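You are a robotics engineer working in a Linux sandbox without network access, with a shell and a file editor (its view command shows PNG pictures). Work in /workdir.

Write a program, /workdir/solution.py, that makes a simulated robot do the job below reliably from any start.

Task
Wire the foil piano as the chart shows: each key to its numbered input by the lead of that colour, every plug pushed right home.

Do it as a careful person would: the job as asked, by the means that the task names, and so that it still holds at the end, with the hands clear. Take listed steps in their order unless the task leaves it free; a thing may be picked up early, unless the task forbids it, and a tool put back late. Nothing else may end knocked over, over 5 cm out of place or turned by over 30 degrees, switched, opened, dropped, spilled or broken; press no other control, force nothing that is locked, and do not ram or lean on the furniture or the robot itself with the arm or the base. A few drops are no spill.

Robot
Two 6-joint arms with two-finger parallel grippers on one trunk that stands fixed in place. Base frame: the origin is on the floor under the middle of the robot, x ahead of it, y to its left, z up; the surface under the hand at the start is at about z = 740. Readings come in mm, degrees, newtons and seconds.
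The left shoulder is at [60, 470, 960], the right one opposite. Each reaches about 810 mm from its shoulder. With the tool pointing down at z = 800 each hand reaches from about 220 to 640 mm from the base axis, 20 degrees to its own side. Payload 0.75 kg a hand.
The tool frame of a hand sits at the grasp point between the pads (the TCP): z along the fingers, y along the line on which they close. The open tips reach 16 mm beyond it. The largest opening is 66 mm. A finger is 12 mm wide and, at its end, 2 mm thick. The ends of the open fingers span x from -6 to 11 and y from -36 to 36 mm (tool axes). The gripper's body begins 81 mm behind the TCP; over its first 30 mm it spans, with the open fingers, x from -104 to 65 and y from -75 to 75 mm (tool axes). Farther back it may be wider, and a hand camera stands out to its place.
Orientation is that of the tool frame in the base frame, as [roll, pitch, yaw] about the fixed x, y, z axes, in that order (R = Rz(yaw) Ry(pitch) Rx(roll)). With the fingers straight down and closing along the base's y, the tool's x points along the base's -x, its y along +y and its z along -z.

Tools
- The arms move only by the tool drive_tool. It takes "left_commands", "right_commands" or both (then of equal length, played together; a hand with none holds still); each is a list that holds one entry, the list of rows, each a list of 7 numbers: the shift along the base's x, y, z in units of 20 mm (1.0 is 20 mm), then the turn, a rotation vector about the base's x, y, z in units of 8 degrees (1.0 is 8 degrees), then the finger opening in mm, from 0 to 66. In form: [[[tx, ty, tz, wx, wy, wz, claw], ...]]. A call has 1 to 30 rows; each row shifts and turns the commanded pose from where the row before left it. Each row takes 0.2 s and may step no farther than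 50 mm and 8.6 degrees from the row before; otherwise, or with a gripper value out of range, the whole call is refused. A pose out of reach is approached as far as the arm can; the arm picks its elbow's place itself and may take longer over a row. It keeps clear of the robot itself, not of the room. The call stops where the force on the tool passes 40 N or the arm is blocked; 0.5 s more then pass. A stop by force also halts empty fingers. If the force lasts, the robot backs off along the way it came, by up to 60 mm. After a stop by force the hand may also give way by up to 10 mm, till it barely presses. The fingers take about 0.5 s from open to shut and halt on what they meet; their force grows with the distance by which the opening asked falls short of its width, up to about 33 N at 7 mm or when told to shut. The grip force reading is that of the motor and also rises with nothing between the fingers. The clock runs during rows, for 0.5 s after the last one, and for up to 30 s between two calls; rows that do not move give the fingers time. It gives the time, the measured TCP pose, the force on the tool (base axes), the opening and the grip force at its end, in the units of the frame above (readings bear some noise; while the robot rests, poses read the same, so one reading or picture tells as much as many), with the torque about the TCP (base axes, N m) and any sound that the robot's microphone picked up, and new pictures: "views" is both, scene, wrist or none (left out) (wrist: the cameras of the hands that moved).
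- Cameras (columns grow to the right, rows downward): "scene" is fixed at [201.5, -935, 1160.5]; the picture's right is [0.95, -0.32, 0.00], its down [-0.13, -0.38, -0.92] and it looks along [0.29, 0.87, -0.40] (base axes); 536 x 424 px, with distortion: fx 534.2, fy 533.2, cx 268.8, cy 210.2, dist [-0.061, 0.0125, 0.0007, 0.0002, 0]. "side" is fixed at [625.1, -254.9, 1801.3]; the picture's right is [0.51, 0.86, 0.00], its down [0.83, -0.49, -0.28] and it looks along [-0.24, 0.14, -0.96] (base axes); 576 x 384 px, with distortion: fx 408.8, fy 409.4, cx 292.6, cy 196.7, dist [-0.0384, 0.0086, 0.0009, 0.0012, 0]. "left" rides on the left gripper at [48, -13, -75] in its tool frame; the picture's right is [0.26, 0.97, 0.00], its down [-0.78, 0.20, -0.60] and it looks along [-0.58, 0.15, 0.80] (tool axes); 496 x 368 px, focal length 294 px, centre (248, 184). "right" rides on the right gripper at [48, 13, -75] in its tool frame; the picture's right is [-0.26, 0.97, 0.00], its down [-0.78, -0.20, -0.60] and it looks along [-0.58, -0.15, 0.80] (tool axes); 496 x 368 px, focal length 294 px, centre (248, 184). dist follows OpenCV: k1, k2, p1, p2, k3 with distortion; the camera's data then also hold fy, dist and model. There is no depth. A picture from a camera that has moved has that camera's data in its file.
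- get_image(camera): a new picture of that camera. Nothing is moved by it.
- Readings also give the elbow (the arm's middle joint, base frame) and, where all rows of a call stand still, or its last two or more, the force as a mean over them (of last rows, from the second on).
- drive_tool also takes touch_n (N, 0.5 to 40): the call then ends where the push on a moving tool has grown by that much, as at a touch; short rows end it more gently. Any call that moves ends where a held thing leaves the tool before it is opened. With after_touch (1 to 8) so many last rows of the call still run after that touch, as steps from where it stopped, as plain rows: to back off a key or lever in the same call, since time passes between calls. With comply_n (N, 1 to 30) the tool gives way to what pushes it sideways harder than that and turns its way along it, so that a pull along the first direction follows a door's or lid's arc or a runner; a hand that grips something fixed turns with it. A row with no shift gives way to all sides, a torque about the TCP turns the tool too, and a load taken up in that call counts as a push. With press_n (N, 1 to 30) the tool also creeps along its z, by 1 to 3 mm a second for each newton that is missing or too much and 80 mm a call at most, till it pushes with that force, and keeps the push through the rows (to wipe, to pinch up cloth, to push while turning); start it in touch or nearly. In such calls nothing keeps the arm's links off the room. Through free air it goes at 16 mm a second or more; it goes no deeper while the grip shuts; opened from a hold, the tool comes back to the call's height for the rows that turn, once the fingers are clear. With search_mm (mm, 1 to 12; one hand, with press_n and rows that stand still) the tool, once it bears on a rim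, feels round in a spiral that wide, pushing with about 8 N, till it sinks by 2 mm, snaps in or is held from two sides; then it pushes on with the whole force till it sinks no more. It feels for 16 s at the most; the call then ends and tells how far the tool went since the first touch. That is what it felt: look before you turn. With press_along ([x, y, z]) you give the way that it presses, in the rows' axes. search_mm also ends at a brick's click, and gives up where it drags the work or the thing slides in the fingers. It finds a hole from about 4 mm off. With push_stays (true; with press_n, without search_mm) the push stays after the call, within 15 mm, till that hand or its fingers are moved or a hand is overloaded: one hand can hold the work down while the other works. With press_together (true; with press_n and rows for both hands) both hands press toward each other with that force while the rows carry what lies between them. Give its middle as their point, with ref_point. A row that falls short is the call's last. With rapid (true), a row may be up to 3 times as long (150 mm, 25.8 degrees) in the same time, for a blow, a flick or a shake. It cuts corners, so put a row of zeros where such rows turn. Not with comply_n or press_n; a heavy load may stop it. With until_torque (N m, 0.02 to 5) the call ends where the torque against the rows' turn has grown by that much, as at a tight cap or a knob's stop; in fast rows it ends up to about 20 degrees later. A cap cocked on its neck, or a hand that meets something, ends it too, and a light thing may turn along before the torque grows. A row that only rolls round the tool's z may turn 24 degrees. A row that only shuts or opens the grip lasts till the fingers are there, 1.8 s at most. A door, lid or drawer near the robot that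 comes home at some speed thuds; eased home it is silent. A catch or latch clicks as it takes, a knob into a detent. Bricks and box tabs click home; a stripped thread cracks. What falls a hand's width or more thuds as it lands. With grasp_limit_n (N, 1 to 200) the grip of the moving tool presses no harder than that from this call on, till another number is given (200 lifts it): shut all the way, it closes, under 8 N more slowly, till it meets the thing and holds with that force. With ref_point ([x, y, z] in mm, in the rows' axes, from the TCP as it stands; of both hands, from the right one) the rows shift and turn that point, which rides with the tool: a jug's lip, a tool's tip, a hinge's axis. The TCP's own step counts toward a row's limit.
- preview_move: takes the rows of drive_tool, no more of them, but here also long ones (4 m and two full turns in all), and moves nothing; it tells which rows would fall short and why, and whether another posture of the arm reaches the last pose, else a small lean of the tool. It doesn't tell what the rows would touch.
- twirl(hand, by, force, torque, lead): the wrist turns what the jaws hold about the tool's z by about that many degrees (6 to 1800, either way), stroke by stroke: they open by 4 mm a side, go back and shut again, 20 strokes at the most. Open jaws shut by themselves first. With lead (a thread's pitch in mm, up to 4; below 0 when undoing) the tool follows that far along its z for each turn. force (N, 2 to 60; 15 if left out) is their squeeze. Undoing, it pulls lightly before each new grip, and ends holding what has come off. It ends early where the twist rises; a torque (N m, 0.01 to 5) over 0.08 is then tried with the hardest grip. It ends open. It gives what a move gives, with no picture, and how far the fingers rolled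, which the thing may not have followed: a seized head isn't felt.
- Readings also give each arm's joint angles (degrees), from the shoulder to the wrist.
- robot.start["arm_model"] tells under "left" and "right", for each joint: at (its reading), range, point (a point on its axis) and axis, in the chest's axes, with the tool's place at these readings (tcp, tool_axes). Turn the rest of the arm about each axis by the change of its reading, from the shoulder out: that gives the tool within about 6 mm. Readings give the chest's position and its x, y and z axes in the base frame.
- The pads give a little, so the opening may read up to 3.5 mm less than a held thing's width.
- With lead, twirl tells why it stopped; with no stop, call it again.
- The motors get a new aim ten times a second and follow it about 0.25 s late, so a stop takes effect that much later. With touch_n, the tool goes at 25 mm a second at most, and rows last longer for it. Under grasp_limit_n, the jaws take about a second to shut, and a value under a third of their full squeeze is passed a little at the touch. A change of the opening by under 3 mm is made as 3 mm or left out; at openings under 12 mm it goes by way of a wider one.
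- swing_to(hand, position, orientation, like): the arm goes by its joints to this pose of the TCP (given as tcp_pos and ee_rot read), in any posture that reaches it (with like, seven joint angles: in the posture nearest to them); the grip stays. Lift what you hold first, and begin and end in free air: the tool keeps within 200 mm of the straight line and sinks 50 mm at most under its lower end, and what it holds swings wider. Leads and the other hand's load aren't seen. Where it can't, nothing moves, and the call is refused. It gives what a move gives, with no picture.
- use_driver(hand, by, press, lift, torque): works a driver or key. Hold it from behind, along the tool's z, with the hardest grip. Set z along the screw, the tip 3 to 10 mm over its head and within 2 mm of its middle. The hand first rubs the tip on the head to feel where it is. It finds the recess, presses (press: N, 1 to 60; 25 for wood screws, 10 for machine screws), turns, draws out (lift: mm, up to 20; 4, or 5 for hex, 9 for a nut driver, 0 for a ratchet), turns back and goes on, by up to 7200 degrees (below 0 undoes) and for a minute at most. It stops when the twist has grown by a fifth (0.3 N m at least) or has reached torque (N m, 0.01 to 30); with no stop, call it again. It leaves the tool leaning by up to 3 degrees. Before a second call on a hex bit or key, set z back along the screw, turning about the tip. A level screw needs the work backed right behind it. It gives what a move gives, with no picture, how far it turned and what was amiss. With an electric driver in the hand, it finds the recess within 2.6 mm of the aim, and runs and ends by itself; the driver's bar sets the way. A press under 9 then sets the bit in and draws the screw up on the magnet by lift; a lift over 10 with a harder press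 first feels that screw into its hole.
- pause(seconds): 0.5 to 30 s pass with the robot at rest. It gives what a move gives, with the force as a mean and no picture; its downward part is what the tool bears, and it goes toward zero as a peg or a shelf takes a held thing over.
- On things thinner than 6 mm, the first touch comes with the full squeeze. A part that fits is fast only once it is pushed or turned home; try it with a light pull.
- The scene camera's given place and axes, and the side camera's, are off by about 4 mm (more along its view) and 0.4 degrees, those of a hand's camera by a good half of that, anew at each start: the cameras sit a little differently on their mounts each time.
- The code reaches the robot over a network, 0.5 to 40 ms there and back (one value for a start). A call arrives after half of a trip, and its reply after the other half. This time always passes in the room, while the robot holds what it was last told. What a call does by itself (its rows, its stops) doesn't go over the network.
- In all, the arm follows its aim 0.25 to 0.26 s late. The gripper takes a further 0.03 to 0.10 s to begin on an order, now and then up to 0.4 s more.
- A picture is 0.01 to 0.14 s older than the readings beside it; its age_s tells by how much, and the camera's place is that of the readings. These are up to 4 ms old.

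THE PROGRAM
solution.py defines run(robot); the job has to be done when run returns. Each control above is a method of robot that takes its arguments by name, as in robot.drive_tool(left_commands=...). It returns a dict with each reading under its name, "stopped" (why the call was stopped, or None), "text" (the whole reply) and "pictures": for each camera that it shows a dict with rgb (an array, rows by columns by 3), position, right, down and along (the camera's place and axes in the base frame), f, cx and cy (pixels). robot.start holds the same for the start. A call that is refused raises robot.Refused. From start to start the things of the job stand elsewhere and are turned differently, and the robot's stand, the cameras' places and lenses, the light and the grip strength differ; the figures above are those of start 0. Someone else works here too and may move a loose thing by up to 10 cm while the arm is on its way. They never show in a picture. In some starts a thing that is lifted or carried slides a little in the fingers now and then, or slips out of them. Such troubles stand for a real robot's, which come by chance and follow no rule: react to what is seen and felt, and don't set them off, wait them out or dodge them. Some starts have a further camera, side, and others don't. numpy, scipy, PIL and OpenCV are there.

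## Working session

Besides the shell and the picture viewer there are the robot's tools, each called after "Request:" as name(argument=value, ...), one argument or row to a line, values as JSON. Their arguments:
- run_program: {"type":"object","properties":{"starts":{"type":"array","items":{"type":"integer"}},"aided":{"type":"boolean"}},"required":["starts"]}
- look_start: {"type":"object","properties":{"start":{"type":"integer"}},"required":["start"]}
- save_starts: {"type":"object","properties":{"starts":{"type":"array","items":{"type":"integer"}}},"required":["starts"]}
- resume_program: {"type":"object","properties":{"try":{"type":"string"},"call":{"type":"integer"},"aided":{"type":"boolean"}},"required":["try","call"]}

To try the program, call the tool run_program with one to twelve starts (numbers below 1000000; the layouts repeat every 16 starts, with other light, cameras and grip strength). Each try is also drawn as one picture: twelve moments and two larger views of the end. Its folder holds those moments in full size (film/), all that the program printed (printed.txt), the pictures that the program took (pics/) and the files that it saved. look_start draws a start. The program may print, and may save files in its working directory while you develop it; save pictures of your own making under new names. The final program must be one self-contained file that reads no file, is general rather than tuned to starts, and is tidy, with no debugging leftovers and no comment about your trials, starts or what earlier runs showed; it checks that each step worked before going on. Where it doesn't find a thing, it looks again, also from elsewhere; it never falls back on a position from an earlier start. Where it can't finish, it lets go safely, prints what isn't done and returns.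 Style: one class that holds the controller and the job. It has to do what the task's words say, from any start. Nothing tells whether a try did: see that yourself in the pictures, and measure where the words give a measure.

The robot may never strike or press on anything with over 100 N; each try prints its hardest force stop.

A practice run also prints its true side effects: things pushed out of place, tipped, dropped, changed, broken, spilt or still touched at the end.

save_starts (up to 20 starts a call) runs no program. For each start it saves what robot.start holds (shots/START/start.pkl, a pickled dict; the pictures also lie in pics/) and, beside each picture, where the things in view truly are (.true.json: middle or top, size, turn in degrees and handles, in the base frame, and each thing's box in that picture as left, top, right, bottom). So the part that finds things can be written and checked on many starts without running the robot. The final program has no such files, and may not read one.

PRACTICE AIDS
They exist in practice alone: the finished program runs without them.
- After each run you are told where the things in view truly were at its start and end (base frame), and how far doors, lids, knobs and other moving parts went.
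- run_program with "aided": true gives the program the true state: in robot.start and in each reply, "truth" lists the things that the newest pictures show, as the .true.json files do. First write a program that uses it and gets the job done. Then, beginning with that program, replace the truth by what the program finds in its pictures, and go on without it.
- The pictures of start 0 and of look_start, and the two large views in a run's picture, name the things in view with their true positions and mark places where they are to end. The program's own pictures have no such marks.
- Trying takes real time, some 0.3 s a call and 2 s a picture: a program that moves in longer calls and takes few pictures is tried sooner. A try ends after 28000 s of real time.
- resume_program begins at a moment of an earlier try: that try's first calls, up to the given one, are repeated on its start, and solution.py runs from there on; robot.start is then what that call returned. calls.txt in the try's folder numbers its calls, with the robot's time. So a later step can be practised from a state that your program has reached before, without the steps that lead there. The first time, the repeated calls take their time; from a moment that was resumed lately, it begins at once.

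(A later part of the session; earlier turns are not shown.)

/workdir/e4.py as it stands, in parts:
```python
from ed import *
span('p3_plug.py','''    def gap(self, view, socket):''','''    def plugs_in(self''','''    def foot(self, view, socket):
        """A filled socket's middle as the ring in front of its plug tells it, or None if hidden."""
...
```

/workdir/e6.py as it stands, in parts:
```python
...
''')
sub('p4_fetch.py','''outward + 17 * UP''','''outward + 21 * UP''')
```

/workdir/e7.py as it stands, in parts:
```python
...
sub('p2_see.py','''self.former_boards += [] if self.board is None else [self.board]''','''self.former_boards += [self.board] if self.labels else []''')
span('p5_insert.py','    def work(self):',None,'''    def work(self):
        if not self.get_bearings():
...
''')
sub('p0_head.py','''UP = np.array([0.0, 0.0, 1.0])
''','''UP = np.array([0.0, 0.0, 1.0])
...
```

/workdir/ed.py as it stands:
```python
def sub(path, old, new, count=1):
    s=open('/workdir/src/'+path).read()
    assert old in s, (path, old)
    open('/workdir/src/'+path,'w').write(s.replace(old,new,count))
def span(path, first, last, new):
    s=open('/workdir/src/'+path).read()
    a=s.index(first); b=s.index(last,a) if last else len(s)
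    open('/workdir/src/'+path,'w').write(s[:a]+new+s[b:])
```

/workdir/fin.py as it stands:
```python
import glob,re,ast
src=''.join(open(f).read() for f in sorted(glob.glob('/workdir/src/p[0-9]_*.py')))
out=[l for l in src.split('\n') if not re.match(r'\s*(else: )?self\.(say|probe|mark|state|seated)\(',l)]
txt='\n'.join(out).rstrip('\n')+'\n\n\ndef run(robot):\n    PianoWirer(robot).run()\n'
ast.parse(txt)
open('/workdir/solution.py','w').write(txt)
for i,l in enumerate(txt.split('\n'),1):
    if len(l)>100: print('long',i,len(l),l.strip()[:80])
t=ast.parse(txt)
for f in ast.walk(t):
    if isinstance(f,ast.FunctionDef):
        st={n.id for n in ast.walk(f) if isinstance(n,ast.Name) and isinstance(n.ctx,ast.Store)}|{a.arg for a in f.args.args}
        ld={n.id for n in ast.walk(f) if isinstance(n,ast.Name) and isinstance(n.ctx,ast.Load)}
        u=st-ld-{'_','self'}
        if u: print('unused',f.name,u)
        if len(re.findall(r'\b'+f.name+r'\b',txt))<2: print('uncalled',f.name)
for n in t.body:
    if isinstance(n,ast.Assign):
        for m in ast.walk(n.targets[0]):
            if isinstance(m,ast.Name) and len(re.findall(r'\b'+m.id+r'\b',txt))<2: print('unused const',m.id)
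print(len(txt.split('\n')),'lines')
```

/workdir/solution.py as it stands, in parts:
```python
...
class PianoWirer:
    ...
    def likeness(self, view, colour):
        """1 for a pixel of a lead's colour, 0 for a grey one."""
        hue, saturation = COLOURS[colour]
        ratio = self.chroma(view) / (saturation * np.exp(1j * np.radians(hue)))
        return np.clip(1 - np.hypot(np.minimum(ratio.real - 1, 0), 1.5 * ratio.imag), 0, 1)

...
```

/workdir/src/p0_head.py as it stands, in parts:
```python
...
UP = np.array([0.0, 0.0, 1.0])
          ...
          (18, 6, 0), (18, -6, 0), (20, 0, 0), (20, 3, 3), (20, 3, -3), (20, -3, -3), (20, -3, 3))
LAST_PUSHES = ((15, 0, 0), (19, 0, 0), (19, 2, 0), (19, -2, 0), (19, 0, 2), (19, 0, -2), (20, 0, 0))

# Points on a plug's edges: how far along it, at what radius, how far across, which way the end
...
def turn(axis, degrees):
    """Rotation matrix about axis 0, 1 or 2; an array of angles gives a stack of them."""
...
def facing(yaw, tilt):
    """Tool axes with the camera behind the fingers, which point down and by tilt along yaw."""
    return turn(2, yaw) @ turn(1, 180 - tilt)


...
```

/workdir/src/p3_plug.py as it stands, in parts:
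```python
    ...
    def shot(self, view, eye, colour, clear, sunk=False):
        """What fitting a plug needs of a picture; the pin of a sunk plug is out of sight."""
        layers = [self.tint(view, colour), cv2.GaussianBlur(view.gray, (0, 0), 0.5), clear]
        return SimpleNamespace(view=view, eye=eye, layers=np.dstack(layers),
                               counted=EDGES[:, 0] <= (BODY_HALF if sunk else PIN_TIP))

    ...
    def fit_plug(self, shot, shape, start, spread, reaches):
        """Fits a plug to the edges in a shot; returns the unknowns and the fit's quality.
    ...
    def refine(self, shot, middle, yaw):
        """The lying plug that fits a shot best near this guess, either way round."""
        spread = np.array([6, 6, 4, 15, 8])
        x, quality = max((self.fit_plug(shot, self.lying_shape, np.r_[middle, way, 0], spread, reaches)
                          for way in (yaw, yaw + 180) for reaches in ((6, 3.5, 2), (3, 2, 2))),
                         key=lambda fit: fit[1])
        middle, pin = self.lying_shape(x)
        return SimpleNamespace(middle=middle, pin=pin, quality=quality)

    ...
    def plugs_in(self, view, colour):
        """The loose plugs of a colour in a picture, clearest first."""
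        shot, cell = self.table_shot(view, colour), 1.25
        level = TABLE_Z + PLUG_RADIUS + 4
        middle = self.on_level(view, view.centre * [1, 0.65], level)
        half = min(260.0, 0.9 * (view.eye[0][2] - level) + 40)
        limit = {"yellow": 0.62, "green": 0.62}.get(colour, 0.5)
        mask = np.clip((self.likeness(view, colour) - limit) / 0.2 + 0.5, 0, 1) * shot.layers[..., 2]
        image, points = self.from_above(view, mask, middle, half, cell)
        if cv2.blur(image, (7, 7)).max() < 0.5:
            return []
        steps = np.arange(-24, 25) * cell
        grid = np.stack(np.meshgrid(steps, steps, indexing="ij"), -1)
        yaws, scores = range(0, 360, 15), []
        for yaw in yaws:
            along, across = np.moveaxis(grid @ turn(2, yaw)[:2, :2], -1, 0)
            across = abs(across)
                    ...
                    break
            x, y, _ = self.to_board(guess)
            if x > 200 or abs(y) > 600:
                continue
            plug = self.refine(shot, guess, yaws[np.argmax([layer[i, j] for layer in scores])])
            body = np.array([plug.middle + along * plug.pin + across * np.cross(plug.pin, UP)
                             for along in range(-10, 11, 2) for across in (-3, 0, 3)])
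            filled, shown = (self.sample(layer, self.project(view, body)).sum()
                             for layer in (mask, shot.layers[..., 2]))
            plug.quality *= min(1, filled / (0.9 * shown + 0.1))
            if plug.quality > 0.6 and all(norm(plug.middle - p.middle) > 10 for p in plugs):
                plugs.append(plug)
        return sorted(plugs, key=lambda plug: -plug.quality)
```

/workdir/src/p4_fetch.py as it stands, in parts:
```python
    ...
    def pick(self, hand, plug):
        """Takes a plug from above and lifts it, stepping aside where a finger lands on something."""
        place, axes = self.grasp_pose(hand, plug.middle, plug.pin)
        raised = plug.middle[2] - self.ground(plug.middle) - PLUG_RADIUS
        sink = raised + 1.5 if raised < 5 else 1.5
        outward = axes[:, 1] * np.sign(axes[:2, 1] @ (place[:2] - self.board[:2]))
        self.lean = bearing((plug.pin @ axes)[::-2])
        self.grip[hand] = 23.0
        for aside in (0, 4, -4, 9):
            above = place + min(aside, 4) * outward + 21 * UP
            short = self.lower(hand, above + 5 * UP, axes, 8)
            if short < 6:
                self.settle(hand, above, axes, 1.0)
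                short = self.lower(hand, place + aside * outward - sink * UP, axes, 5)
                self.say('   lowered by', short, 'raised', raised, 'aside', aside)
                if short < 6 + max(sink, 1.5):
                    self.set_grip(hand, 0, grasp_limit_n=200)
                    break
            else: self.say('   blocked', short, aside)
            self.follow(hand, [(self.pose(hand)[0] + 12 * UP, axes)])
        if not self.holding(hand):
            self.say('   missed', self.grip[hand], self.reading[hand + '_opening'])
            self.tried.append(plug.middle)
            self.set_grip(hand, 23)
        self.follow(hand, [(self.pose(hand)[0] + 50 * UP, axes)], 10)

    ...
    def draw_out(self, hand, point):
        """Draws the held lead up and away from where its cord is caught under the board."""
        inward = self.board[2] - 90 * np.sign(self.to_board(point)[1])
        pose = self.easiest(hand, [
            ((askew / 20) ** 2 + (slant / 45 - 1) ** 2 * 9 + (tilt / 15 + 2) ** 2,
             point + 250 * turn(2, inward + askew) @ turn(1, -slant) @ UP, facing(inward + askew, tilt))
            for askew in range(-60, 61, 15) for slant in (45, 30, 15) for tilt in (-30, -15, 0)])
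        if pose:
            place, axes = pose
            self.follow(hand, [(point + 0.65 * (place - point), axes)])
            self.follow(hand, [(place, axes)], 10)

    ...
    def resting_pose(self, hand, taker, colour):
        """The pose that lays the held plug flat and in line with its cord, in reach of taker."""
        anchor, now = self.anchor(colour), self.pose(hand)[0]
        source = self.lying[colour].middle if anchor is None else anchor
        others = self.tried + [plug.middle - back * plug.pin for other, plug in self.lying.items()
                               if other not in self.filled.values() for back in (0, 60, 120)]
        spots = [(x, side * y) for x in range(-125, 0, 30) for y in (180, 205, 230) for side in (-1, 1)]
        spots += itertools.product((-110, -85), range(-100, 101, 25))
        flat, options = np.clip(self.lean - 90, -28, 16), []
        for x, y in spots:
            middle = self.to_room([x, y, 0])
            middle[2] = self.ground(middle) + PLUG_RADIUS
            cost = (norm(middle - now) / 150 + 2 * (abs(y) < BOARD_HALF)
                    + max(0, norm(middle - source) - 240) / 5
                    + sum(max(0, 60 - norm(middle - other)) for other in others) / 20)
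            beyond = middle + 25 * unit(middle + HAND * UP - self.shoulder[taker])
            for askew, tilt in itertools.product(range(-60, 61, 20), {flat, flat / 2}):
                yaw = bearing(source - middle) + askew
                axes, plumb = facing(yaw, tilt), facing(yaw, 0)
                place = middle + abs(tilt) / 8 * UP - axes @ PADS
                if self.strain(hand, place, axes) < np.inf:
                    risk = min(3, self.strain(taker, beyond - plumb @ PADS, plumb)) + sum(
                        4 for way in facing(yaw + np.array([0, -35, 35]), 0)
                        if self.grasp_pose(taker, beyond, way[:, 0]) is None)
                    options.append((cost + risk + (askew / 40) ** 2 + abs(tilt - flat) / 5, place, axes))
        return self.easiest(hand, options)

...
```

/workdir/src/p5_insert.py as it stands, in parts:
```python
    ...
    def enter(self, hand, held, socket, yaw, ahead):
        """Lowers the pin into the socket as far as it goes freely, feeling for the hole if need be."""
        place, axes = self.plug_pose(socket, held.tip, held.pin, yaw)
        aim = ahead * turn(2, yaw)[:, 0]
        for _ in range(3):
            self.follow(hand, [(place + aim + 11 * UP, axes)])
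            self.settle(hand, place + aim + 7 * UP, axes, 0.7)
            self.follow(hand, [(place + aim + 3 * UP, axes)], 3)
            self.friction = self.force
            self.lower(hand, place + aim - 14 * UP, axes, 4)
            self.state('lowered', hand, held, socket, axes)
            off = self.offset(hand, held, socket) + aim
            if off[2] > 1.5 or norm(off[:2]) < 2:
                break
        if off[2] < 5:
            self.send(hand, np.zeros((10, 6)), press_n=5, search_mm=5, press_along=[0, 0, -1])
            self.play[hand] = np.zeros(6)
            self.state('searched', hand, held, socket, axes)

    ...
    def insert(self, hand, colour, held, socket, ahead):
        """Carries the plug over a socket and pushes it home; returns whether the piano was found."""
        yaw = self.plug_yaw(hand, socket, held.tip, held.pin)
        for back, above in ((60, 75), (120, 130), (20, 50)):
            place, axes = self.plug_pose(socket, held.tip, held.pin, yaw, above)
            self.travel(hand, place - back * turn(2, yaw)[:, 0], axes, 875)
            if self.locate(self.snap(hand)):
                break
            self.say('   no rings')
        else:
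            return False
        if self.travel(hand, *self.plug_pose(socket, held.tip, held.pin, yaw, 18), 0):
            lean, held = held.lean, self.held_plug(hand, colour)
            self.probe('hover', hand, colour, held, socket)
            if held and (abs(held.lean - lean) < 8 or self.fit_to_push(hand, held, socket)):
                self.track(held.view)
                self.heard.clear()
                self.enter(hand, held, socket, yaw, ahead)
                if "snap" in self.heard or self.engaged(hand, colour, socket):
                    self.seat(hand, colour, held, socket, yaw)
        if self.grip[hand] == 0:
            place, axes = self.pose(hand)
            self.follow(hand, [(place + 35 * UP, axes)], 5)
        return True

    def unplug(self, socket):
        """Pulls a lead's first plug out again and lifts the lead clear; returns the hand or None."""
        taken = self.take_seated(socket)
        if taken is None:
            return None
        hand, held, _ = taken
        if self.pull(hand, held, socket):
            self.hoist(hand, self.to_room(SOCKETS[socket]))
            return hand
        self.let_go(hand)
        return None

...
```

```bash
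cd /workdir && cat > e8.py <<'EOF'
from ed import *
sub('p3_plug.py','''        x, quality = max((self.fit_plug(shot, self.lying_shape, np.r_[middle, way, 0], spread, reaches)
                          for way in (yaw, yaw + 180) for reaches in ((6, 3.5, 2), (3, 2, 2))),
                         key=lambda fit: fit[1])
''','''        fits = (self.fit_plug(shot, self.lying_shape, np.r_[middle, way, 0], spread, reaches)
                for way in (yaw, yaw + 180) for reaches in ((6, 3.5, 2), (3, 2, 2)))
        x, quality = max(fits, key=lambda fit: fit[1])
''')
sub('p3_plug.py','''        mask = np.clip((self.likeness(view, colour) - limit) / 0.2 + 0.5, 0, 1) * shot.layers[..., 2]
''','''        clear = shot.layers[..., 2]
        mask = clear * np.clip((self.likeness(view, colour) - limit) / 0.2 + 0.5, 0, 1)
''')
sub('p3_plug.py','''for layer in (mask, shot.layers[..., 2]))''','''for layer in (mask, clear))''')
sub('p4_fetch.py','''"""Takes a plug from above and lifts it, stepping aside where a finger lands on something."""''','''"""Takes a plug from above and lifts it; steps aside where a finger lands on something."""''')
sub('p4_fetch.py','''             point + 250 * turn(2, inward + askew) @ turn(1, -slant) @ UP, facing(inward + askew, tilt))
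''','''             point + 250 * turn(2, inward + askew) @ turn(1, -slant) @ UP,
             facing(inward + askew, tilt))
''')
sub('p4_fetch.py','''        spots = [(x, side * y) for x in range(-125, 0, 30) for y in (180, 205, 230) for side in (-1, 1)]
''','''        spots = list(itertools.product(range(-125, 0, 30), (-180, 180, -205, 205, -230, 230)))
''')
sub('p4_fetch.py','''                    options.append((cost + risk + (askew / 40) ** 2 + abs(tilt - flat) / 5, place, axes))
''','''                    crooked = (askew / 40) ** 2 + abs(tilt - flat) / 5
                    options.append((cost + risk + crooked, place, axes))
''')
sub('p5_insert.py','''"""Lowers the pin into the socket as far as it goes freely, feeling for the hole if need be."""''','''"""Lowers the pin into the socket as far as it goes freely, feeling for the hole."""''')
sub('p5_insert.py','''"""Carries the plug over a socket and pushes it home; returns whether the piano was found."""''','''"""Carries the plug to a socket and pushes it home; returns whether the piano was seen."""''')
sub('p5_insert.py','''"""Pulls a lead's first plug out again and lifts the lead clear; returns the hand or None."""''','''"""Pulls a lead's first plug out again and lifts the lead; returns the hand or None."""''')
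sub('p0_head.py','''LAST_PUSHES = ((15, 0, 0), (19, 0, 0), (19, 2, 0), (19, -2, 0), (19, 0, 2), (19, 0, -2), (20, 0, 0))''','''LAST_PUSHES = ((15, 0, 0), (19, 0, 0), (19, 2, 0), (19, -2, 0), (19, 0, 2), (19, 0, -2),
               (20, 0, 0))''')
EOF
python e8.py && python fin.py && python -c "import solution" && grep -n "say\|probe\|print\|truth" solution.py; cp solution.py final_v1.py
```

```text
uncalled __init__
1541 lines
43:MARKS = np.r_[SOCKETS, SOCKETS - [24, 0, 0]]  # the sockets' rings, then their printed labels
1503:            print("The piano wasn't found.")
1507:            print("The chart couldn't be read.")
1525:            print(f"A move was refused: {refusal}")
1534:            print("Not done: no plug is seen to be home in socket " + ", ".join(undone))
1536:            print("All ten plugs are home.")
```

Request:
run_program(
  starts=[2012,2013,2014,2015,2016,2017,2018,2019,2020,2021,2022,2023],
)

```text
start 2012: the program ran to its end; ended at 2223 s after 1109 calls; force stops 0; side effects: none; picture: runs/023_start2012/film.png
truly, at the start (base frame, mm): red patch lead middle [558.0, 281.0, 743.0]; red plug middle [444.0, 282.0, 746.0], turned 103.0 degrees; red plug middle [459.0, 244.0, 746.0], turned 95.0 degrees; yellow patch lead middle [412.0, 114.0, 743.0]; yellow plug middle [331.0, 189.0, 746.0], turned 58.0 degrees; yellow plug middle [310.0, 155.0, 746.0], turned 58.0 degrees; green patch lead middle [540.0, 331.0, 744.0]; green plug middle [442.0, 377.0, 746.0], turned 70.0 degrees; green plug middle [430.0, 338.0, 746.0], turned 78.0 degrees; blue patch lead middle [571.0, -322.0, 744.0]; blue plug middle [462.0, -321.0, 746.0], turned 103.0 degrees; blue plug middle [466.0, -363.0, 746.0], turned 100.0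 degrees; purple patch lead middle [467.0, -307.0, 743.0]; purple plug middle [359.0, -287.0, 746.0], turned 90.0 degrees; purple plug middle [360.0, -327.0, 746.0], turned 90.0 degrees; foil piano middle [464.0, -52.0, 767.0], turned -94.0 degrees
truly, at the end (base frame, mm): red patch lead middle [533.0, 38.0, 819.0]; red plug middle [464.0, 50.0, 792.0], turned 70.0 degrees; red plug middle [550.0, -8.0, 804.0], turned -106.0 degrees; yellow patch lead middle [476.0, 24.0, 819.0]; yellow plug middle [459.0, 0.0, 792.0], turned 72.0 degrees; yellow plug middle [554.0, 42.0, 804.0], turned -5.0 degrees; green patch lead middle [523.0, -31.0, 819.0]; green plug middle [546.0, -58.0, 804.0], turned -23.0 degrees; green plug middle [455.0, -50.0, 792.0], turned 68.0 degrees; blue patch lead middle [501.0, -156.0, 802.0]; blue plug middle [538.0, -157.0, 804.0], turned -84.0 degrees; blue plug middle [451.0, -100.0, 792.0], turned 108.0 degrees; purple patch lead middle [497.0, -87.0, 810.0]; purple plug middle [542.0, -107.0, 804.0], turned 26.0 degrees; purple plug middle [447.0, -150.0, 792.0], turned 85.0 degrees; small servo middle [316.0, -665.0, 756.0], turned -90.0 degrees
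All ten plugs are home.

start 2013: the program ran to its end; ended at 1416 s after 681 calls; force stops 0; side effects: none; picture: runs/023_start2013/film.png
truly, at the start (base frame, mm): red patch lead middle [590.0, 177.0, 743.0]; red plug middle [502.0, 242.0, 746.0], turned 64.0 degrees; red plug middle [484.0, 206.0, 746.0], turned 64.0 degrees; yellow patch lead middle [475.0, 195.0, 744.0]; yellow plug middle [364.0, 201.0, 746.0], turned 105.0 degrees; yellow plug middle [375.0, 162.0, 746.0], turned 105.0 degrees; green patch lead middle [514.0, 383.0, 743.0]; green plug middle [407.0, 358.0, 746.0], turned 114.0 degrees; green plug middle [423.0, 322.0, 746.0], turned 114.0 degrees; blue patch lead middle [452.0, -402.0, 743.0]; blue plug middle [359.0, -343.0, 746.0], turned 68.0 degrees; blue plug middle [344.0, -380.0, 746.0], turned 68.0 degrees; purple patch lead middle [580.0, -332.0, 743.0]; purple plug middle [482.0, -284.0, 746.0], turned 74.0 degrees; purple plug middle [471.0, -322.0, 746.0], turned 74.0 degrees; foil piano middle [482.0, -79.0, 766.0], turned -91.0 degrees
truly, at the end (base frame, mm): red patch lead middle [529.0, -43.0, 818.0]; red plug middle [471.0, 21.0, 792.0], turned 89.0 degrees; red plug middle [561.0, -29.0, 804.0], turned 146.0 degrees; yellow patch lead middle [487.0, -3.0, 813.0]; yellow plug middle [471.0, -29.0, 792.0], turned 39.0 degrees; yellow plug middle [562.0, 21.0, 803.0], turned 163.0 degrees; green patch lead middle [517.0, -34.0, 834.0]; green plug middle [470.0, -79.0, 792.0], turned 122.0 degrees; green plug middle [561.0, -79.0, 803.0], turned -179.0 degrees; blue patch lead middle [496.0, -154.0, 817.0]; blue plug middle [560.0, -179.0, 804.0], turned 29.0 degrees; blue plug middle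 [470.0, -129.0, 792.0], turned 83.0 degrees; purple patch lead middle [555.0, -193.0, 814.0]; purple plug middle [561.0, -129.0, 804.0], turned 48.0 degrees; purple plug middle [470.0, -179.0, 792.0], turned 93.0 degrees; small servo middle [366.0, -665.0, 756.0], turned -90.0 degrees
All ten plugs are home.

start 2014: the program ran to its end; ended at 1571 s after 784 calls; force stops 0; side effects: none; picture: runs/023_start2014/film.png
truly, at the start (base frame, mm): red patch lead middle [532.0, 252.0, 743.0]; red plug middle [427.0, 284.0, 746.0], turned 83.0 degrees; red plug middle [422.0, 244.0, 746.0], turned 83.0 degrees; yellow patch lead middle [399.0, 209.0, 743.0]; yellow plug middle [294.0, 244.0, 746.0], turned 85.0 degrees; yellow plug middle [290.0, 204.0, 746.0], turned 85.0 degrees; green patch lead middle [399.0, 335.0, 743.0]; green plug middle [313.0, 401.0, 746.0], turned 60.0 degrees; green plug middle [293.0, 366.0, 746.0], turned 60.0 degrees; blue patch lead middle [574.0, -352.0, 743.0]; blue plug middle [469.0, -319.0, 746.0], turned 83.0 degrees; blue plug middle [464.0, -359.0, 746.0], turned 83.0 degrees; purple patch lead middle [410.0, -199.0, 743.0]; purple plug middle [301.0, -184.0, 746.0], turned 93.0 degrees; purple plug middle [303.0, -224.0, 746.0], turned 93.0 degrees; foil piano middle [408.0, -18.0, 766.0], turned -89.0 degrees
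truly, at the end (base frame, mm): red patch lead middle [435.0, 58.0, 820.0]; red plug middle [486.0, 34.0, 804.0], turned -64.0 degrees; red plug middle [395.0, 82.0, 792.0], turned 96.0 degrees; yellow patch lead middle [441.0, 60.0, 819.0]; yellow plug middle [395.0, 32.0, 792.0], turned 89.0 degrees; yellow plug middle [486.0, 84.0, 804.0], turned 151.0 degrees; green patch lead middle [438.0, -33.0, 819.0]; green plug middle [487.0, -16.0, 804.0], turned -87.0 degrees; green plug middle [396.0, -18.0, 792.0], turned 30.0 degrees; blue patch lead middle [462.0, -71.0, 813.0]; blue plug middle [489.0, -116.0, 804.0], turned 63.0 degrees; blue plug middle [397.0, -68.0, 792.0], turned 78.0 degrees; purple patch lead middle [455.0, -62.0, 809.0]; purple plug middle [488.0, -66.0, 804.0], turned 46.0 degrees; purple plug middle [398.0, -118.0, 792.0], turned 94.0 degrees; small servo middle [316.0, -615.0, 756.0], turned -90.0 degrees
All ten plugs are home.

start 2015: the program ran to its end; ended at 1357 s after 675 calls; force stops 0; side effects: none; picture: runs/023_start2015/film.png
truly, at the start (base frame, mm): red patch lead middle [508.0, 291.0, 743.0]; red plug middle [404.0, 328.0, 746.0], turned 81.0 degrees; red plug middle [398.0, 289.0, 746.0], turned 81.0 degrees; yellow patch lead middle [414.0, 249.0, 743.0]; yellow plug middle [301.0, 255.0, 746.0], turned 112.0 degrees; yellow plug middle [316.0, 218.0, 746.0], turned 112.0 degrees; green patch lead middle [439.0, 474.0, 743.0]; green plug middle [335.0, 438.0, 746.0], turned 119.0 degrees; green plug middle [354.0, 404.0, 746.0], turned 119.0 degrees; blue patch lead middle [488.0, -254.0, 743.0]; blue plug middle [383.0, -288.0, 746.0], turned 118.0 degrees; blue plug middle [402.0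, -323.0, 746.0], turned 118.0 degrees; purple patch lead middle [541.0, -190.0, 744.0]; purple plug middle [430.0, -169.0, 746.0], turned 90.0 degrees; purple plug middle [435.0, -211.0, 746.0], turned 89.0 degrees; foil piano middle [435.0, 3.0, 766.0], turned -86.0 degrees
truly, at the end (base frame, mm): red patch lead middle [465.0, 65.0, 819.0]; red plug middle [417.0, 102.0, 792.0], turned 98.0 degrees; red plug middle [511.0, 59.0, 804.0], turned 169.0 degrees; yellow patch lead middle [458.0, 90.0, 822.0]; yellow plug middle [421.0, 52.0, 792.0], turned 99.0 degrees; yellow plug middle [507.0, 109.0, 803.0], turned -100.0 degrees; green patch lead middle [459.0, 14.0, 810.0]; green plug middle [425.0, 2.0, 792.0], turned 109.0 degrees; green plug middle [516.0, 9.0, 804.0], turned 54.0 degrees; blue patch lead middle [481.0, -83.0, 832.0]; blue plug middle [429.0, -48.0, 792.0], turned 109.0 degrees; blue plug middle [523.0, -90.0, 804.0], turned -160.0 degrees; purple patch lead middle [512.0, -109.0, 813.0]; purple plug middle [519.0, -40.0, 803.0], turned 20.0 degrees; purple plug middle [432.0, -97.0, 792.0], turned 68.0 degrees; small servo middle [316.0, -615.0, 756.0], turned -90.0 degrees
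All ten plugs are home.

start 2016: the program ran to its end; ended at 1720 s after 848 calls; force stops 0; side effects: none; picture: runs/023_start2016/film.png
truly, at the start (base frame, mm): red patch lead middle [581.0, 135.0, 743.0]; red plug middle [478.0, 173.0, 746.0], turned 80.0 degrees; red plug middle [471.0, 134.0, 746.0], turned 80.0 degrees; yellow patch lead middle [452.0, 32.0, 743.0]; yellow plug middle [359.0, 89.0, 746.0], turned 69.0 degrees; yellow plug middle [344.0, 52.0, 746.0], turned 69.0 degrees; green patch lead middle [443.0, 263.0, 743.0]; green plug middle [338.0, 231.0, 746.0], turned 117.0 degrees; green plug middle [356.0, 196.0, 746.0], turned 117.0 degrees; blue patch lead middle [544.0, -499.0, 743.0]; blue plug middle [451.0, -439.0, 746.0], turned 67.0 degrees; blue plug middle [436.0, -475.0, 746.0], turned 67.0 degrees; purple patch lead middle [485.0, -388.0, 743.0]; purple plug middle [375.0, -386.0, 746.0], turned 99.0 degrees; purple plug middle [382.0, -425.0, 746.0], turned 99.0 degrees; foil piano middle [509.0, -148.0, 767.0], turned -84.0 degrees
truly, at the end (base frame, mm): red patch lead middle [540.0, -106.0, 815.0]; red plug middle [487.0, -50.0, 792.0], turned -3.0 degrees; red plug middle [583.0, -91.0, 804.0], turned 144.0 degrees; yellow patch lead middle [543.0, -52.0, 805.0]; yellow plug middle [578.0, -41.0, 804.0], turned -44.0 degrees; yellow plug middle [492.0, -100.0, 792.0], turned 78.0 degrees; green patch lead middle [530.0, -110.0, 832.0]; green plug middle [497.0, -150.0, 792.0], turned 109.0 degrees; green plug middle [588.0, -141.0, 804.0], turned -90.0 degrees; blue patch lead middle [546.0, -210.0, 815.0]; blue plug middle [598.0, -240.0, 804.0], turned 35.0 degrees; blue plug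 middle [502.0, -199.0, 792.0], turned 78.0 degrees; purple patch lead middle [555.0, -195.0, 803.0]; purple plug middle [593.0, -190.0, 804.0], turned 28.0 degrees; purple plug middle [507.0, -249.0, 792.0], turned 65.0 degrees; small servo middle [366.0, -765.0, 756.0], turned -90.0 degrees
All ten plugs are home.

start 2017: the program ran to its end; ended at 1328 s after 664 calls; force stops 0; side effects: none; picture: runs/023_start2017/film.png
truly, at the start (base frame, mm): red patch lead middle [569.0, 294.0, 744.0]; red plug middle [462.0, 306.0, 749.0], turned 95.0 degrees; red plug middle [461.0, 263.0, 746.0], turned 100.0 degrees; yellow patch lead middle [407.0, 287.0, 743.0]; yellow plug middle [301.0, 256.0, 746.0], turned 117.0 degrees; yellow plug middle [319.0, 220.0, 746.0], turned 117.0 degrees; green patch lead middle [555.0, 400.0, 743.0]; green plug middle [454.0, 415.0, 746.0], turned 89.0 degrees; green plug middle [440.0, 379.0, 746.0], turned 98.0 degrees; blue patch lead middle [555.0, -300.0, 743.0]; blue plug middle [450.0, -270.0, 746.0], turned 84.0 degrees; blue plug middle [446.0, -309.0, 746.0], turned 84.0 degrees; purple patch lead middle [527.0, -228.0, 743.0]; purple plug middle [426.0, -185.0, 746.0], turned 77.0 degrees; purple plug middle [417.0, -224.0, 746.0], turned 77.0 degrees; foil piano middle [403.0, -1.0, 766.0], turned -94.0 degrees
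truly, at the end (base frame, mm): red patch lead middle [490.0, 69.0, 826.0]; red plug middle [400.0, 99.0, 792.0], turned 90.0 degrees; red plug middle [487.0, 43.0, 804.0], turned 122.0 degrees; yellow patch lead middle [450.0, 85.0, 806.0]; yellow plug middle [396.0, 49.0, 792.0], turned 98.0 degrees; yellow plug middle [490.0, 93.0, 804.0], turned 88.0 degrees; green patch lead middle [429.0, -3.0, 811.0]; green plug middle [483.0, -7.0, 804.0], turned -91.0 degrees; green plug middle [392.0, 0.0, 792.0], turned 89.0 degrees; blue patch lead middle [449.0, -52.0, 813.0]; blue plug middle [476.0, -107.0, 804.0], turned 73.0 degrees; blue plug middle [389.0, -50.0, 792.0], turned 69.0 degrees; purple patch lead middle [472.0, -117.0, 810.0]; purple plug middle [480.0, -57.0, 804.0], turned 47.0 degrees; purple plug middle [385.0, -100.0, 792.0], turned 66.0 degrees; small servo middle [316.0, -615.0, 756.0], turned -90.0 degrees
All ten plugs are home.

start 2018: the program ran to its end; ended at 1598 s after 779 calls; force stops 0; side effects: none; picture: runs/023_start2018/film.png
truly, at the start (base frame, mm): red patch lead middle [457.0, 213.0, 743.0]; red plug middle [350.0, 194.0, 746.0], turned 113.0 degrees; red plug middle [362.0, 155.0, 746.0], turned 112.0 degrees; yellow patch lead middle [514.0, 9.0, 743.0]; yellow plug middle [406.0, 32.0, 746.0], turned 89.0 degrees; yellow plug middle [405.0, -8.0, 746.0], turned 89.0 degrees; green patch lead middle [534.0, 279.0, 744.0]; green plug middle [423.0, 287.0, 746.0], turned 97.0 degrees; green plug middle [430.0, 240.0, 747.0], turned 101.0 degrees; blue patch lead middle [444.0, -517.0, 744.0]; blue plug middle [346.0, -466.0, 746.0], turned 74.0 degrees; blue plug middle [334.0, -505.0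, 746.0], turned 72.0 degrees; purple patch lead middle [388.0, -447.0, 743.0]; purple plug middle [301.0, -372.0, 746.0], turned 59.0 degrees; purple plug middle [289.0, -412.0, 746.0], turned 56.0 degrees; foil piano middle [438.0, -179.0, 766.0], turned -87.0 degrees
truly, at the end (base frame, mm): red patch lead middle [468.0, -73.0, 818.0]; red plug middle [422.0, -80.0, 792.0], turned -78.0 degrees; red plug middle [515.0, -126.0, 804.0], turned -88.0 degrees; yellow patch lead middle [486.0, -78.0, 803.0]; yellow plug middle [513.0, -76.0, 804.0], turned 33.0 degrees; yellow plug middle [425.0, -130.0, 792.0], turned 88.0 degrees; green patch lead middle [499.0, -134.0, 825.0]; green plug middle [427.0, -180.0, 792.0], turned 136.0 degrees; green plug middle [518.0, -176.0, 804.0], turned 153.0 degrees; blue patch lead middle [484.0, -220.0, 815.0]; blue plug middle [522.0, -276.0, 804.0], turned 83.0 degrees; blue plug middle [429.0, -230.0, 792.0], turned 95.0 degrees; purple patch lead middle [485.0, -232.0, 805.0]; purple plug middle [520.0, -226.0, 803.0], turned 10.0 degrees; purple plug middle [431.0, -280.0, 792.0], turned 78.0 degrees; small servo middle [316.0, -765.0, 756.0], turned -90.0 degrees
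All ten plugs are home.

start 2019: the program ran to its end; ended at 1440 s after 729 calls; force stops 0; side effects: none; picture: runs/023_start2019/film.png
truly, at the start (base frame, mm): red patch lead middle [434.0, 254.0, 743.0]; red plug middle [326.0, 276.0, 746.0], turned 89.0 degrees; red plug middle [325.0, 236.0, 746.0], turned 89.0 degrees; yellow patch lead middle [431.0, 129.0, 743.0]; yellow plug middle [341.0, 191.0, 746.0], turned 65.0 degrees; yellow plug middle [324.0, 155.0, 746.0], turned 64.0 degrees; green patch lead middle [525.0, 373.0, 743.0]; green plug middle [415.0, 360.0, 746.0], turned 107.0 degrees; green plug middle [427.0, 322.0, 746.0], turned 107.0 degrees; blue patch lead middle [430.0, -311.0, 743.0]; blue plug middle [323.0, -332.0, 746.0], turned 115.0 degrees; blue plug middle [336.0, -370.0, 746.0], turned 111.0 degrees; purple patch lead middle [450.0, -233.0, 743.0]; purple plug middle [331.0, -243.0, 746.0], turned 104.0 degrees; purple plug middle [360.0, -272.0, 746.0], turned 99.0 degrees; foil piano middle [423.0, -64.0, 767.0], turned -85.0 degrees
truly, at the end (base frame, mm): red patch lead middle [481.0, 26.0, 835.0]; red plug middle [404.0, 35.0, 792.0], turned 82.0 degrees; red plug middle [498.0, -8.0, 804.0], turned 123.0 degrees; yellow patch lead middle [483.0, -29.0, 822.0]; yellow plug middle [407.0, -15.0, 792.0], turned 86.0 degrees; yellow plug middle [494.0, 42.0, 804.0], turned 113.0 degrees; green patch lead middle [437.0, -54.0, 822.0]; green plug middle [411.0, -65.0, 792.0], turned 30.0 degrees; green plug middle [502.0, -58.0, 804.0], turned -8.0 degrees; blue patch lead middle [496.0, -111.0, 835.0]; blue plug middle [509.0, -158.0, 804.0], turned 58.0 degrees; blue plug middle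 [415.0, -115.0, 792.0], turned 89.0 degrees; purple patch lead middle [470.0, -106.0, 804.0]; purple plug middle [419.0, -164.0, 792.0], turned 102.0 degrees; purple plug middle [506.0, -108.0, 804.0], turned -114.0 degrees; small servo middle [316.0, -665.0, 756.0], turned -90.0 degrees
All ten plugs are home.

start 2020: the program ran to its end; ended at 1488 s after 737 calls; force stops 0; side effects: none; picture: runs/023_start2020/film.png
truly, at the start (base frame, mm): red patch lead middle [448.0, 160.0, 743.0]; red plug middle [339.0, 179.0, 746.0], turned 91.0 degrees; red plug middle [340.0, 139.0, 746.0], turned 91.0 degrees; yellow patch lead middle [489.0, 37.0, 743.0]; yellow plug middle [388.0, 78.0, 746.0], turned 78.0 degrees; yellow plug middle [379.0, 39.0, 746.0], turned 78.0 degrees; green patch lead middle [432.0, 317.0, 743.0]; green plug middle [334.0, 267.0, 746.0], turned 128.0 degrees; green plug middle [358.0, 235.0, 746.0], turned 128.0 degrees; blue patch lead middle [503.0, -483.0, 743.0]; blue plug middle [402.0, -437.0, 746.0], turned 76.0 degrees; blue plug middle [393.0, -476.0, 746.0], turned 76.0 degrees; purple patch lead middle [437.0, -370.0, 743.0]; purple plug middle [332.0, -338.0, 746.0], turned 84.0 degrees; purple plug middle [327.0, -378.0, 746.0], turned 84.0 degrees; foil piano middle [487.0, -138.0, 767.0], turned -88.0 degrees
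truly, at the end (base frame, mm): red patch lead middle [496.0, -76.0, 825.0]; red plug middle [472.0, -38.0, 792.0], turned 36.0 degrees; red plug middle [565.0, -84.0, 804.0], turned 167.0 degrees; yellow patch lead middle [555.0, -68.0, 821.0]; yellow plug middle [563.0, -34.0, 804.0], turned -24.0 degrees; yellow plug middle [474.0, -88.0, 792.0], turned 89.0 degrees; green patch lead middle [518.0, -95.0, 834.0]; green plug middle [476.0, -138.0, 792.0], turned 81.0 degrees; green plug middle [567.0, -134.0, 804.0], turned 146.0 degrees; blue patch lead middle [532.0, -234.0, 806.0]; blue plug middle [571.0, -234.0, 804.0], turned 110.0 degrees; blue plug middle [478.0, -188.0, 792.0], turned 73.0 degrees; purple patch lead middle [518.0, -195.0, 806.0]; purple plug middle [480.0, -238.0, 791.0], turned 72.0 degrees; purple plug middle [569.0, -184.0, 804.0], turned -117.0 degrees; small servo middle [316.0, -765.0, 756.0], turned -90.0 degrees
All ten plugs are home.

start 2021: the program ran to its end; ended at 1276 s after 662 calls; force stops 0; side effects: none; picture: runs/023_start2021/film.png
truly, at the start (base frame, mm): red patch lead middle [521.0, 269.0, 743.0]; red plug middle [432.0, 334.0, 746.0], turned 65.0 degrees; red plug middle [415.0, 298.0, 746.0], turned 65.0 degrees; yellow patch lead middle [386.0, 169.0, 743.0]; yellow plug middle [294.0, 230.0, 746.0], turned 67.0 degrees; yellow plug middle [279.0, 193.0, 746.0], turned 66.0 degrees; green patch lead middle [428.0, 412.0, 743.0]; green plug middle [322.0, 385.0, 746.0], turned 115.0 degrees; green plug middle [338.0, 349.0, 746.0], turned 115.0 degrees; blue patch lead middle [522.0, -383.0, 743.0]; blue plug middle [443.0, -306.0, 746.0], turned 56.0 degrees; blue plug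 middle [421.0, -339.0, 746.0], turned 56.0 degrees; purple patch lead middle [430.0, -267.0, 743.0]; purple plug middle [323.0, -245.0, 746.0], turned 85.0 degrees; purple plug middle [320.0, -284.0, 746.0], turned 85.0 degrees; foil piano middle [436.0, 10.0, 767.0], turned -86.0 degrees
truly, at the end (base frame, mm): red patch lead middle [460.0, 69.0, 809.0]; red plug middle [513.0, 66.0, 804.0], turned -62.0 degrees; red plug middle [419.0, 110.0, 792.0], turned 82.0 degrees; yellow patch lead middle [501.0, 48.0, 823.0]; yellow plug middle [422.0, 60.0, 792.0], turned 86.0 degrees; yellow plug middle [510.0, 115.0, 804.0], turned 114.0 degrees; green patch lead middle [464.0, 3.0, 809.0]; green plug middle [425.0, 10.0, 792.0], turned 80.0 degrees; green plug middle [516.0, 15.0, 804.0], turned 176.0 degrees; blue patch lead middle [478.0, -66.0, 809.0]; blue plug middle [522.0, -84.0, 804.0], turned 109.0 degrees; blue plug middle [428.0, -40.0, 792.0], turned 110.0 degrees; purple patch lead middle [515.0, -101.0, 820.0]; purple plug middle [519.0, -34.0, 804.0], turned 36.0 degrees; purple plug middle [431.0, -90.0, 792.0], turned 105.0 degrees; small servo middle [316.0, -615.0, 756.0], turned -90.0 degrees
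All ten plugs are home.

start 2022: the program ran to its end; ended at 2162 s after 1135 calls; force stops 0; side effects: none; picture: runs/023_start2022/film.png
truly, at the start (base frame, mm): red patch lead middle [555.0, 400.0, 743.0]; red plug middle [450.0, 366.0, 746.0], turned 118.0 degrees; red plug middle [469.0, 331.0, 746.0], turned 118.0 degrees; yellow patch lead middle [398.0, 278.0, 743.0]; yellow plug middle [290.0, 260.0, 746.0], turned 110.0 degrees; yellow plug middle [303.0, 222.0, 746.0], turned 110.0 degrees; green patch lead middle [417.0, 393.0, 743.0]; green plug middle [322.0, 448.0, 746.0], turned 70.0 degrees; green plug middle [308.0, 411.0, 746.0], turned 70.0 degrees; blue patch lead middle [531.0, -312.0, 743.0]; blue plug middle [427.0, -274.0, 746.0], turned 80.0 degrees; blue plug middle [421.0, -313.0, 746.0], turned 80.0 degrees; purple patch lead middle [487.0, -194.0, 743.0]; purple plug middle [378.0, -179.0, 746.0], turned 93.0 degrees; purple plug middle [380.0, -219.0, 746.0], turned 93.0 degrees; foil piano middle [405.0, 43.0, 766.0], turned -92.0 degrees
truly, at the end (base frame, mm): red patch lead middle [430.0, 109.0, 817.0]; red plug middle [397.0, 142.0, 792.0], turned 81.0 degrees; red plug middle [486.0, 90.0, 804.0], turned 114.0 degrees; yellow patch lead middle [445.0, 95.0, 810.0]; yellow plug middle [395.0, 92.0, 793.0], turned 90.0 degrees; yellow plug middle [488.0, 140.0, 804.0], turned 120.0 degrees; green patch lead middle [421.0, 50.0, 840.0]; green plug middle [394.0, 42.0, 792.0], turned 170.0 degrees; green plug middle [485.0, 40.0, 804.0], turned -134.0 degrees; blue patch lead middle [462.0, -1.0, 822.0]; blue plug middle [483.0, -60.0, 804.0], turned 48.0 degrees; blue plug middle [393.0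, -8.0, 792.0], turned 76.0 degrees; purple patch lead middle [438.0, 0.0, 803.0]; purple plug middle [484.0, -10.0, 804.0], turned 80.0 degrees; purple plug middle [392.0, -58.0, 792.0], turned 75.0 degrees; small servo middle [316.0, -565.0, 756.0], turned -90.0 degrees
All ten plugs are home.

start 2023: the program ran to its end; ended at 1418 s after 712 calls; force stops 0; side effects: none; picture: runs/023_start2023/film.png
truly, at the start (base frame, mm): red patch lead middle [519.0, 242.0, 743.0]; red plug middle [412.0, 266.0, 746.0], turned 88.0 degrees; red plug middle [411.0, 226.0, 746.0], turned 88.0 degrees; yellow patch lead middle [441.0, 161.0, 743.0]; yellow plug middle [331.0, 162.0, 746.0], turned 100.0 degrees; yellow plug middle [338.0, 123.0, 746.0], turned 100.0 degrees; green patch lead middle [467.0, 397.0, 743.0]; green plug middle [358.0, 381.0, 746.0], turned 108.0 degrees; green plug middle [371.0, 344.0, 746.0], turned 108.0 degrees; blue patch lead middle [515.0, -484.0, 743.0]; blue plug middle [440.0, -405.0, 746.0], turned 54.0 degrees; blue plug middle [416.0, -437.0, 746.0], turned 54.0 degrees; purple patch lead middle [449.0, -280.0, 743.0]; purple plug middle [339.0, -278.0, 746.0], turned 99.0 degrees; purple plug middle [346.0, -318.0, 746.0], turned 99.0 degrees; foil piano middle [421.0, -53.0, 766.0], turned -86.0 degrees
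truly, at the end (base frame, mm): red patch lead middle [502.0, 37.0, 825.0]; red plug middle [404.0, 46.0, 792.0], turned 110.0 degrees; red plug middle [498.0, 2.0, 804.0], turned 110.0 degrees; yellow patch lead middle [464.0, 60.0, 813.0]; yellow plug middle [407.0, -4.0, 792.0], turned 87.0 degrees; yellow plug middle [495.0, 52.0, 804.0], turned 171.0 degrees; green patch lead middle [454.0, -8.0, 849.0]; green plug middle [410.0, -54.0, 792.0], turned 71.0 degrees; green plug middle [501.0, -48.0, 804.0], turned -88.0 degrees; blue patch lead middle [462.0, -132.0, 817.0]; blue plug middle [508.0, -148.0, 803.0], turned 99.0 degrees; blue plug middle [414.0, -104.0, 792.0], turned 101.0 degrees; purple patch lead middle [496.0, -163.0, 821.0]; purple plug middle [504.0, -98.0, 804.0], turned 40.0 degrees; purple plug middle [417.0, -154.0, 792.0], turned 95.0 degrees; small servo middle [316.0, -665.0, 756.0], turned -90.0 degrees
All ten plugs are home.
```

```bash
cd /workdir; ls runs/023_start2022 | head -20; ls runs/023_start2022/pics | wc -l; ls runs/023_start2022/film; head -5 runs/023_start2022/calls.txt | cut -c1-200; grep -c . runs/023_start2022/calls.txt; grep -n "snap\|pop" runs/023_start2022/calls.txt | head
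```

```text
calls.txt
film
film.png
pics
printed.txt
solution.py
348
00_0s.png
01_62s.png
02_121s.png
03_207s.png
04_327s.png
05_505s.png
06_777s.png
07_966s.png
08_1193s.png
09_1468s.png
10_1809s.png
11_2162s.png
1 4.8 s drive_tool
2 6.9 s drive_tool
3 6.9 s get_image
4 9.1 s drive_tool
5 9.2 s get_image
1135
```

View /workdir/runs/023_start2022/film.png

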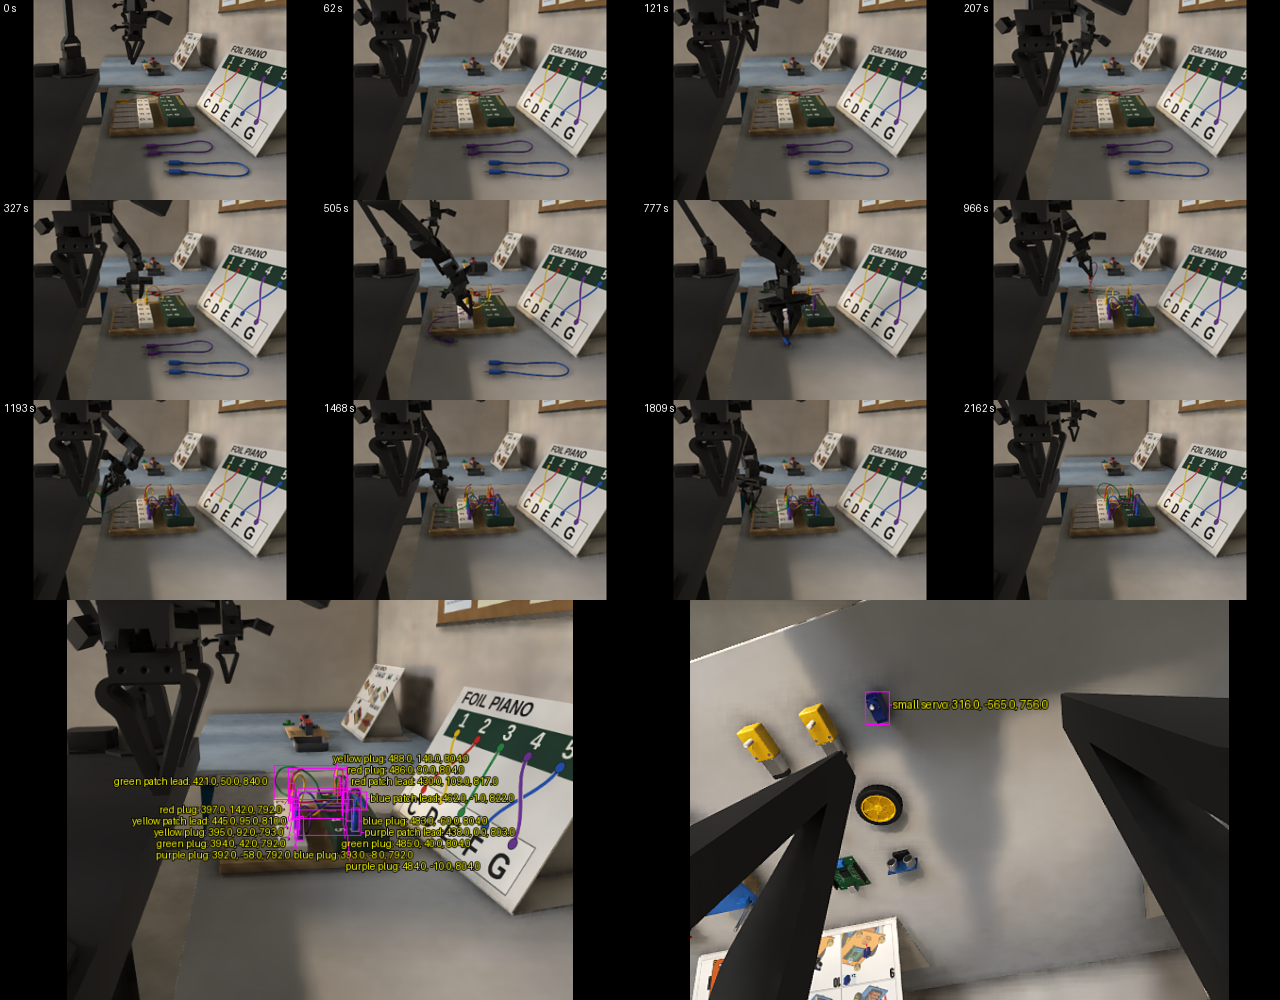

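```bash
cd /workdir && cat > cs.py <<'EOF'
import sys,glob,cv2,numpy as np
d,out,t0,t1,cols,sc=sys.argv[1],sys.argv[2],float(sys.argv[3]),float(sys.argv[4]),int(sys.argv[5]),float(sys.argv[6])
calls=[l.split() for l in open('runs/%s/calls.txt'%d)]
ts=[float(c[1]) for c in calls if c[3]=='get_image']
fs=sorted((f for f in glob.glob('runs/%s/pics/*.png'%d) if not f.split('/')[-1].startswith('000_')),key=lambda f:int(f.split('/')[-1].split('_')[0]))
print(len(ts),len(fs))
ims=[]
for i,(t,f) in enumerate(zip(ts,fs[len(fs)-len(ts):])):
    if t0<=t<=t1:
        im=cv2.resize(cv2.imread(f),None,fx=sc,fy=sc,interpolation=cv2.INTER_AREA)
        cv2.putText(im,'%d %ds %s'%(i,t,f.split('_')[-1][0]),(2,12),0,0.45,(0,255,255),1); ims.append(im)
while len(ims)%cols: ims.append(ims[0]*0)
cv2.imwrite(out,np.vstack([np.hstack(ims[i:i+cols]) for i in range(0,len(ims),cols)]))
EOF
python cs.py 023_start2022 /tmp/a.png 1150 1700 7 0.46
```

```text
170 170
```

View /tmp/a.png

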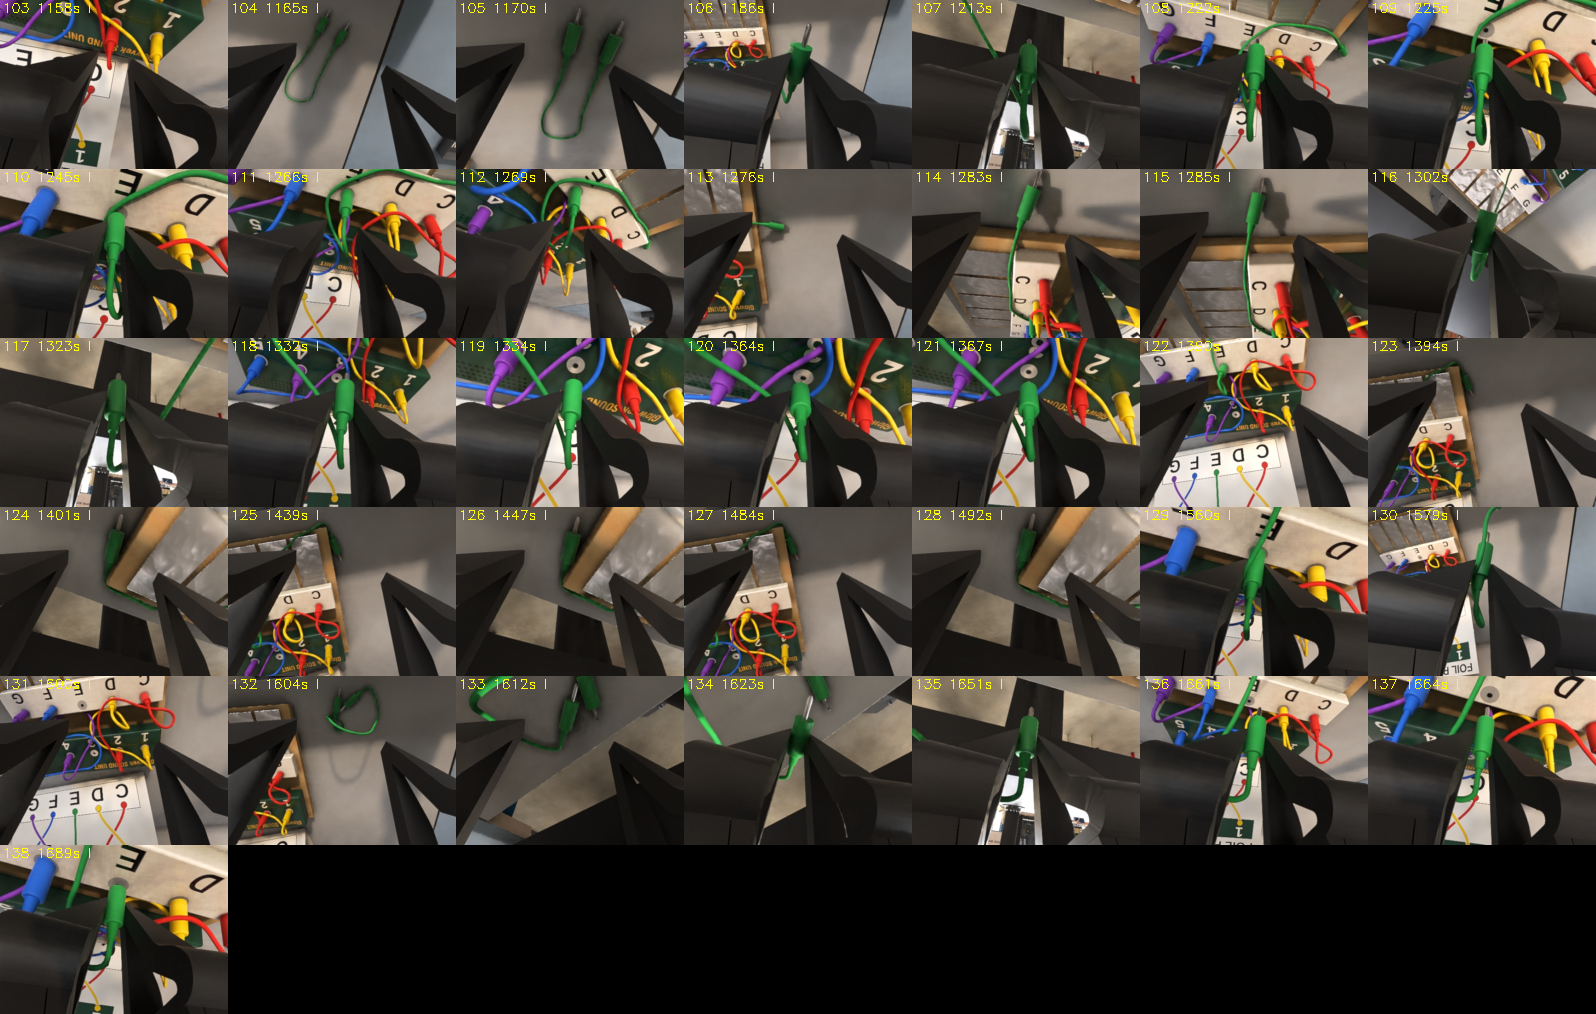

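```bash
cd /workdir && python cs.py 023_start2022 /tmp/a.png 1690 2200 7 0.46
```

```text
170 170
```

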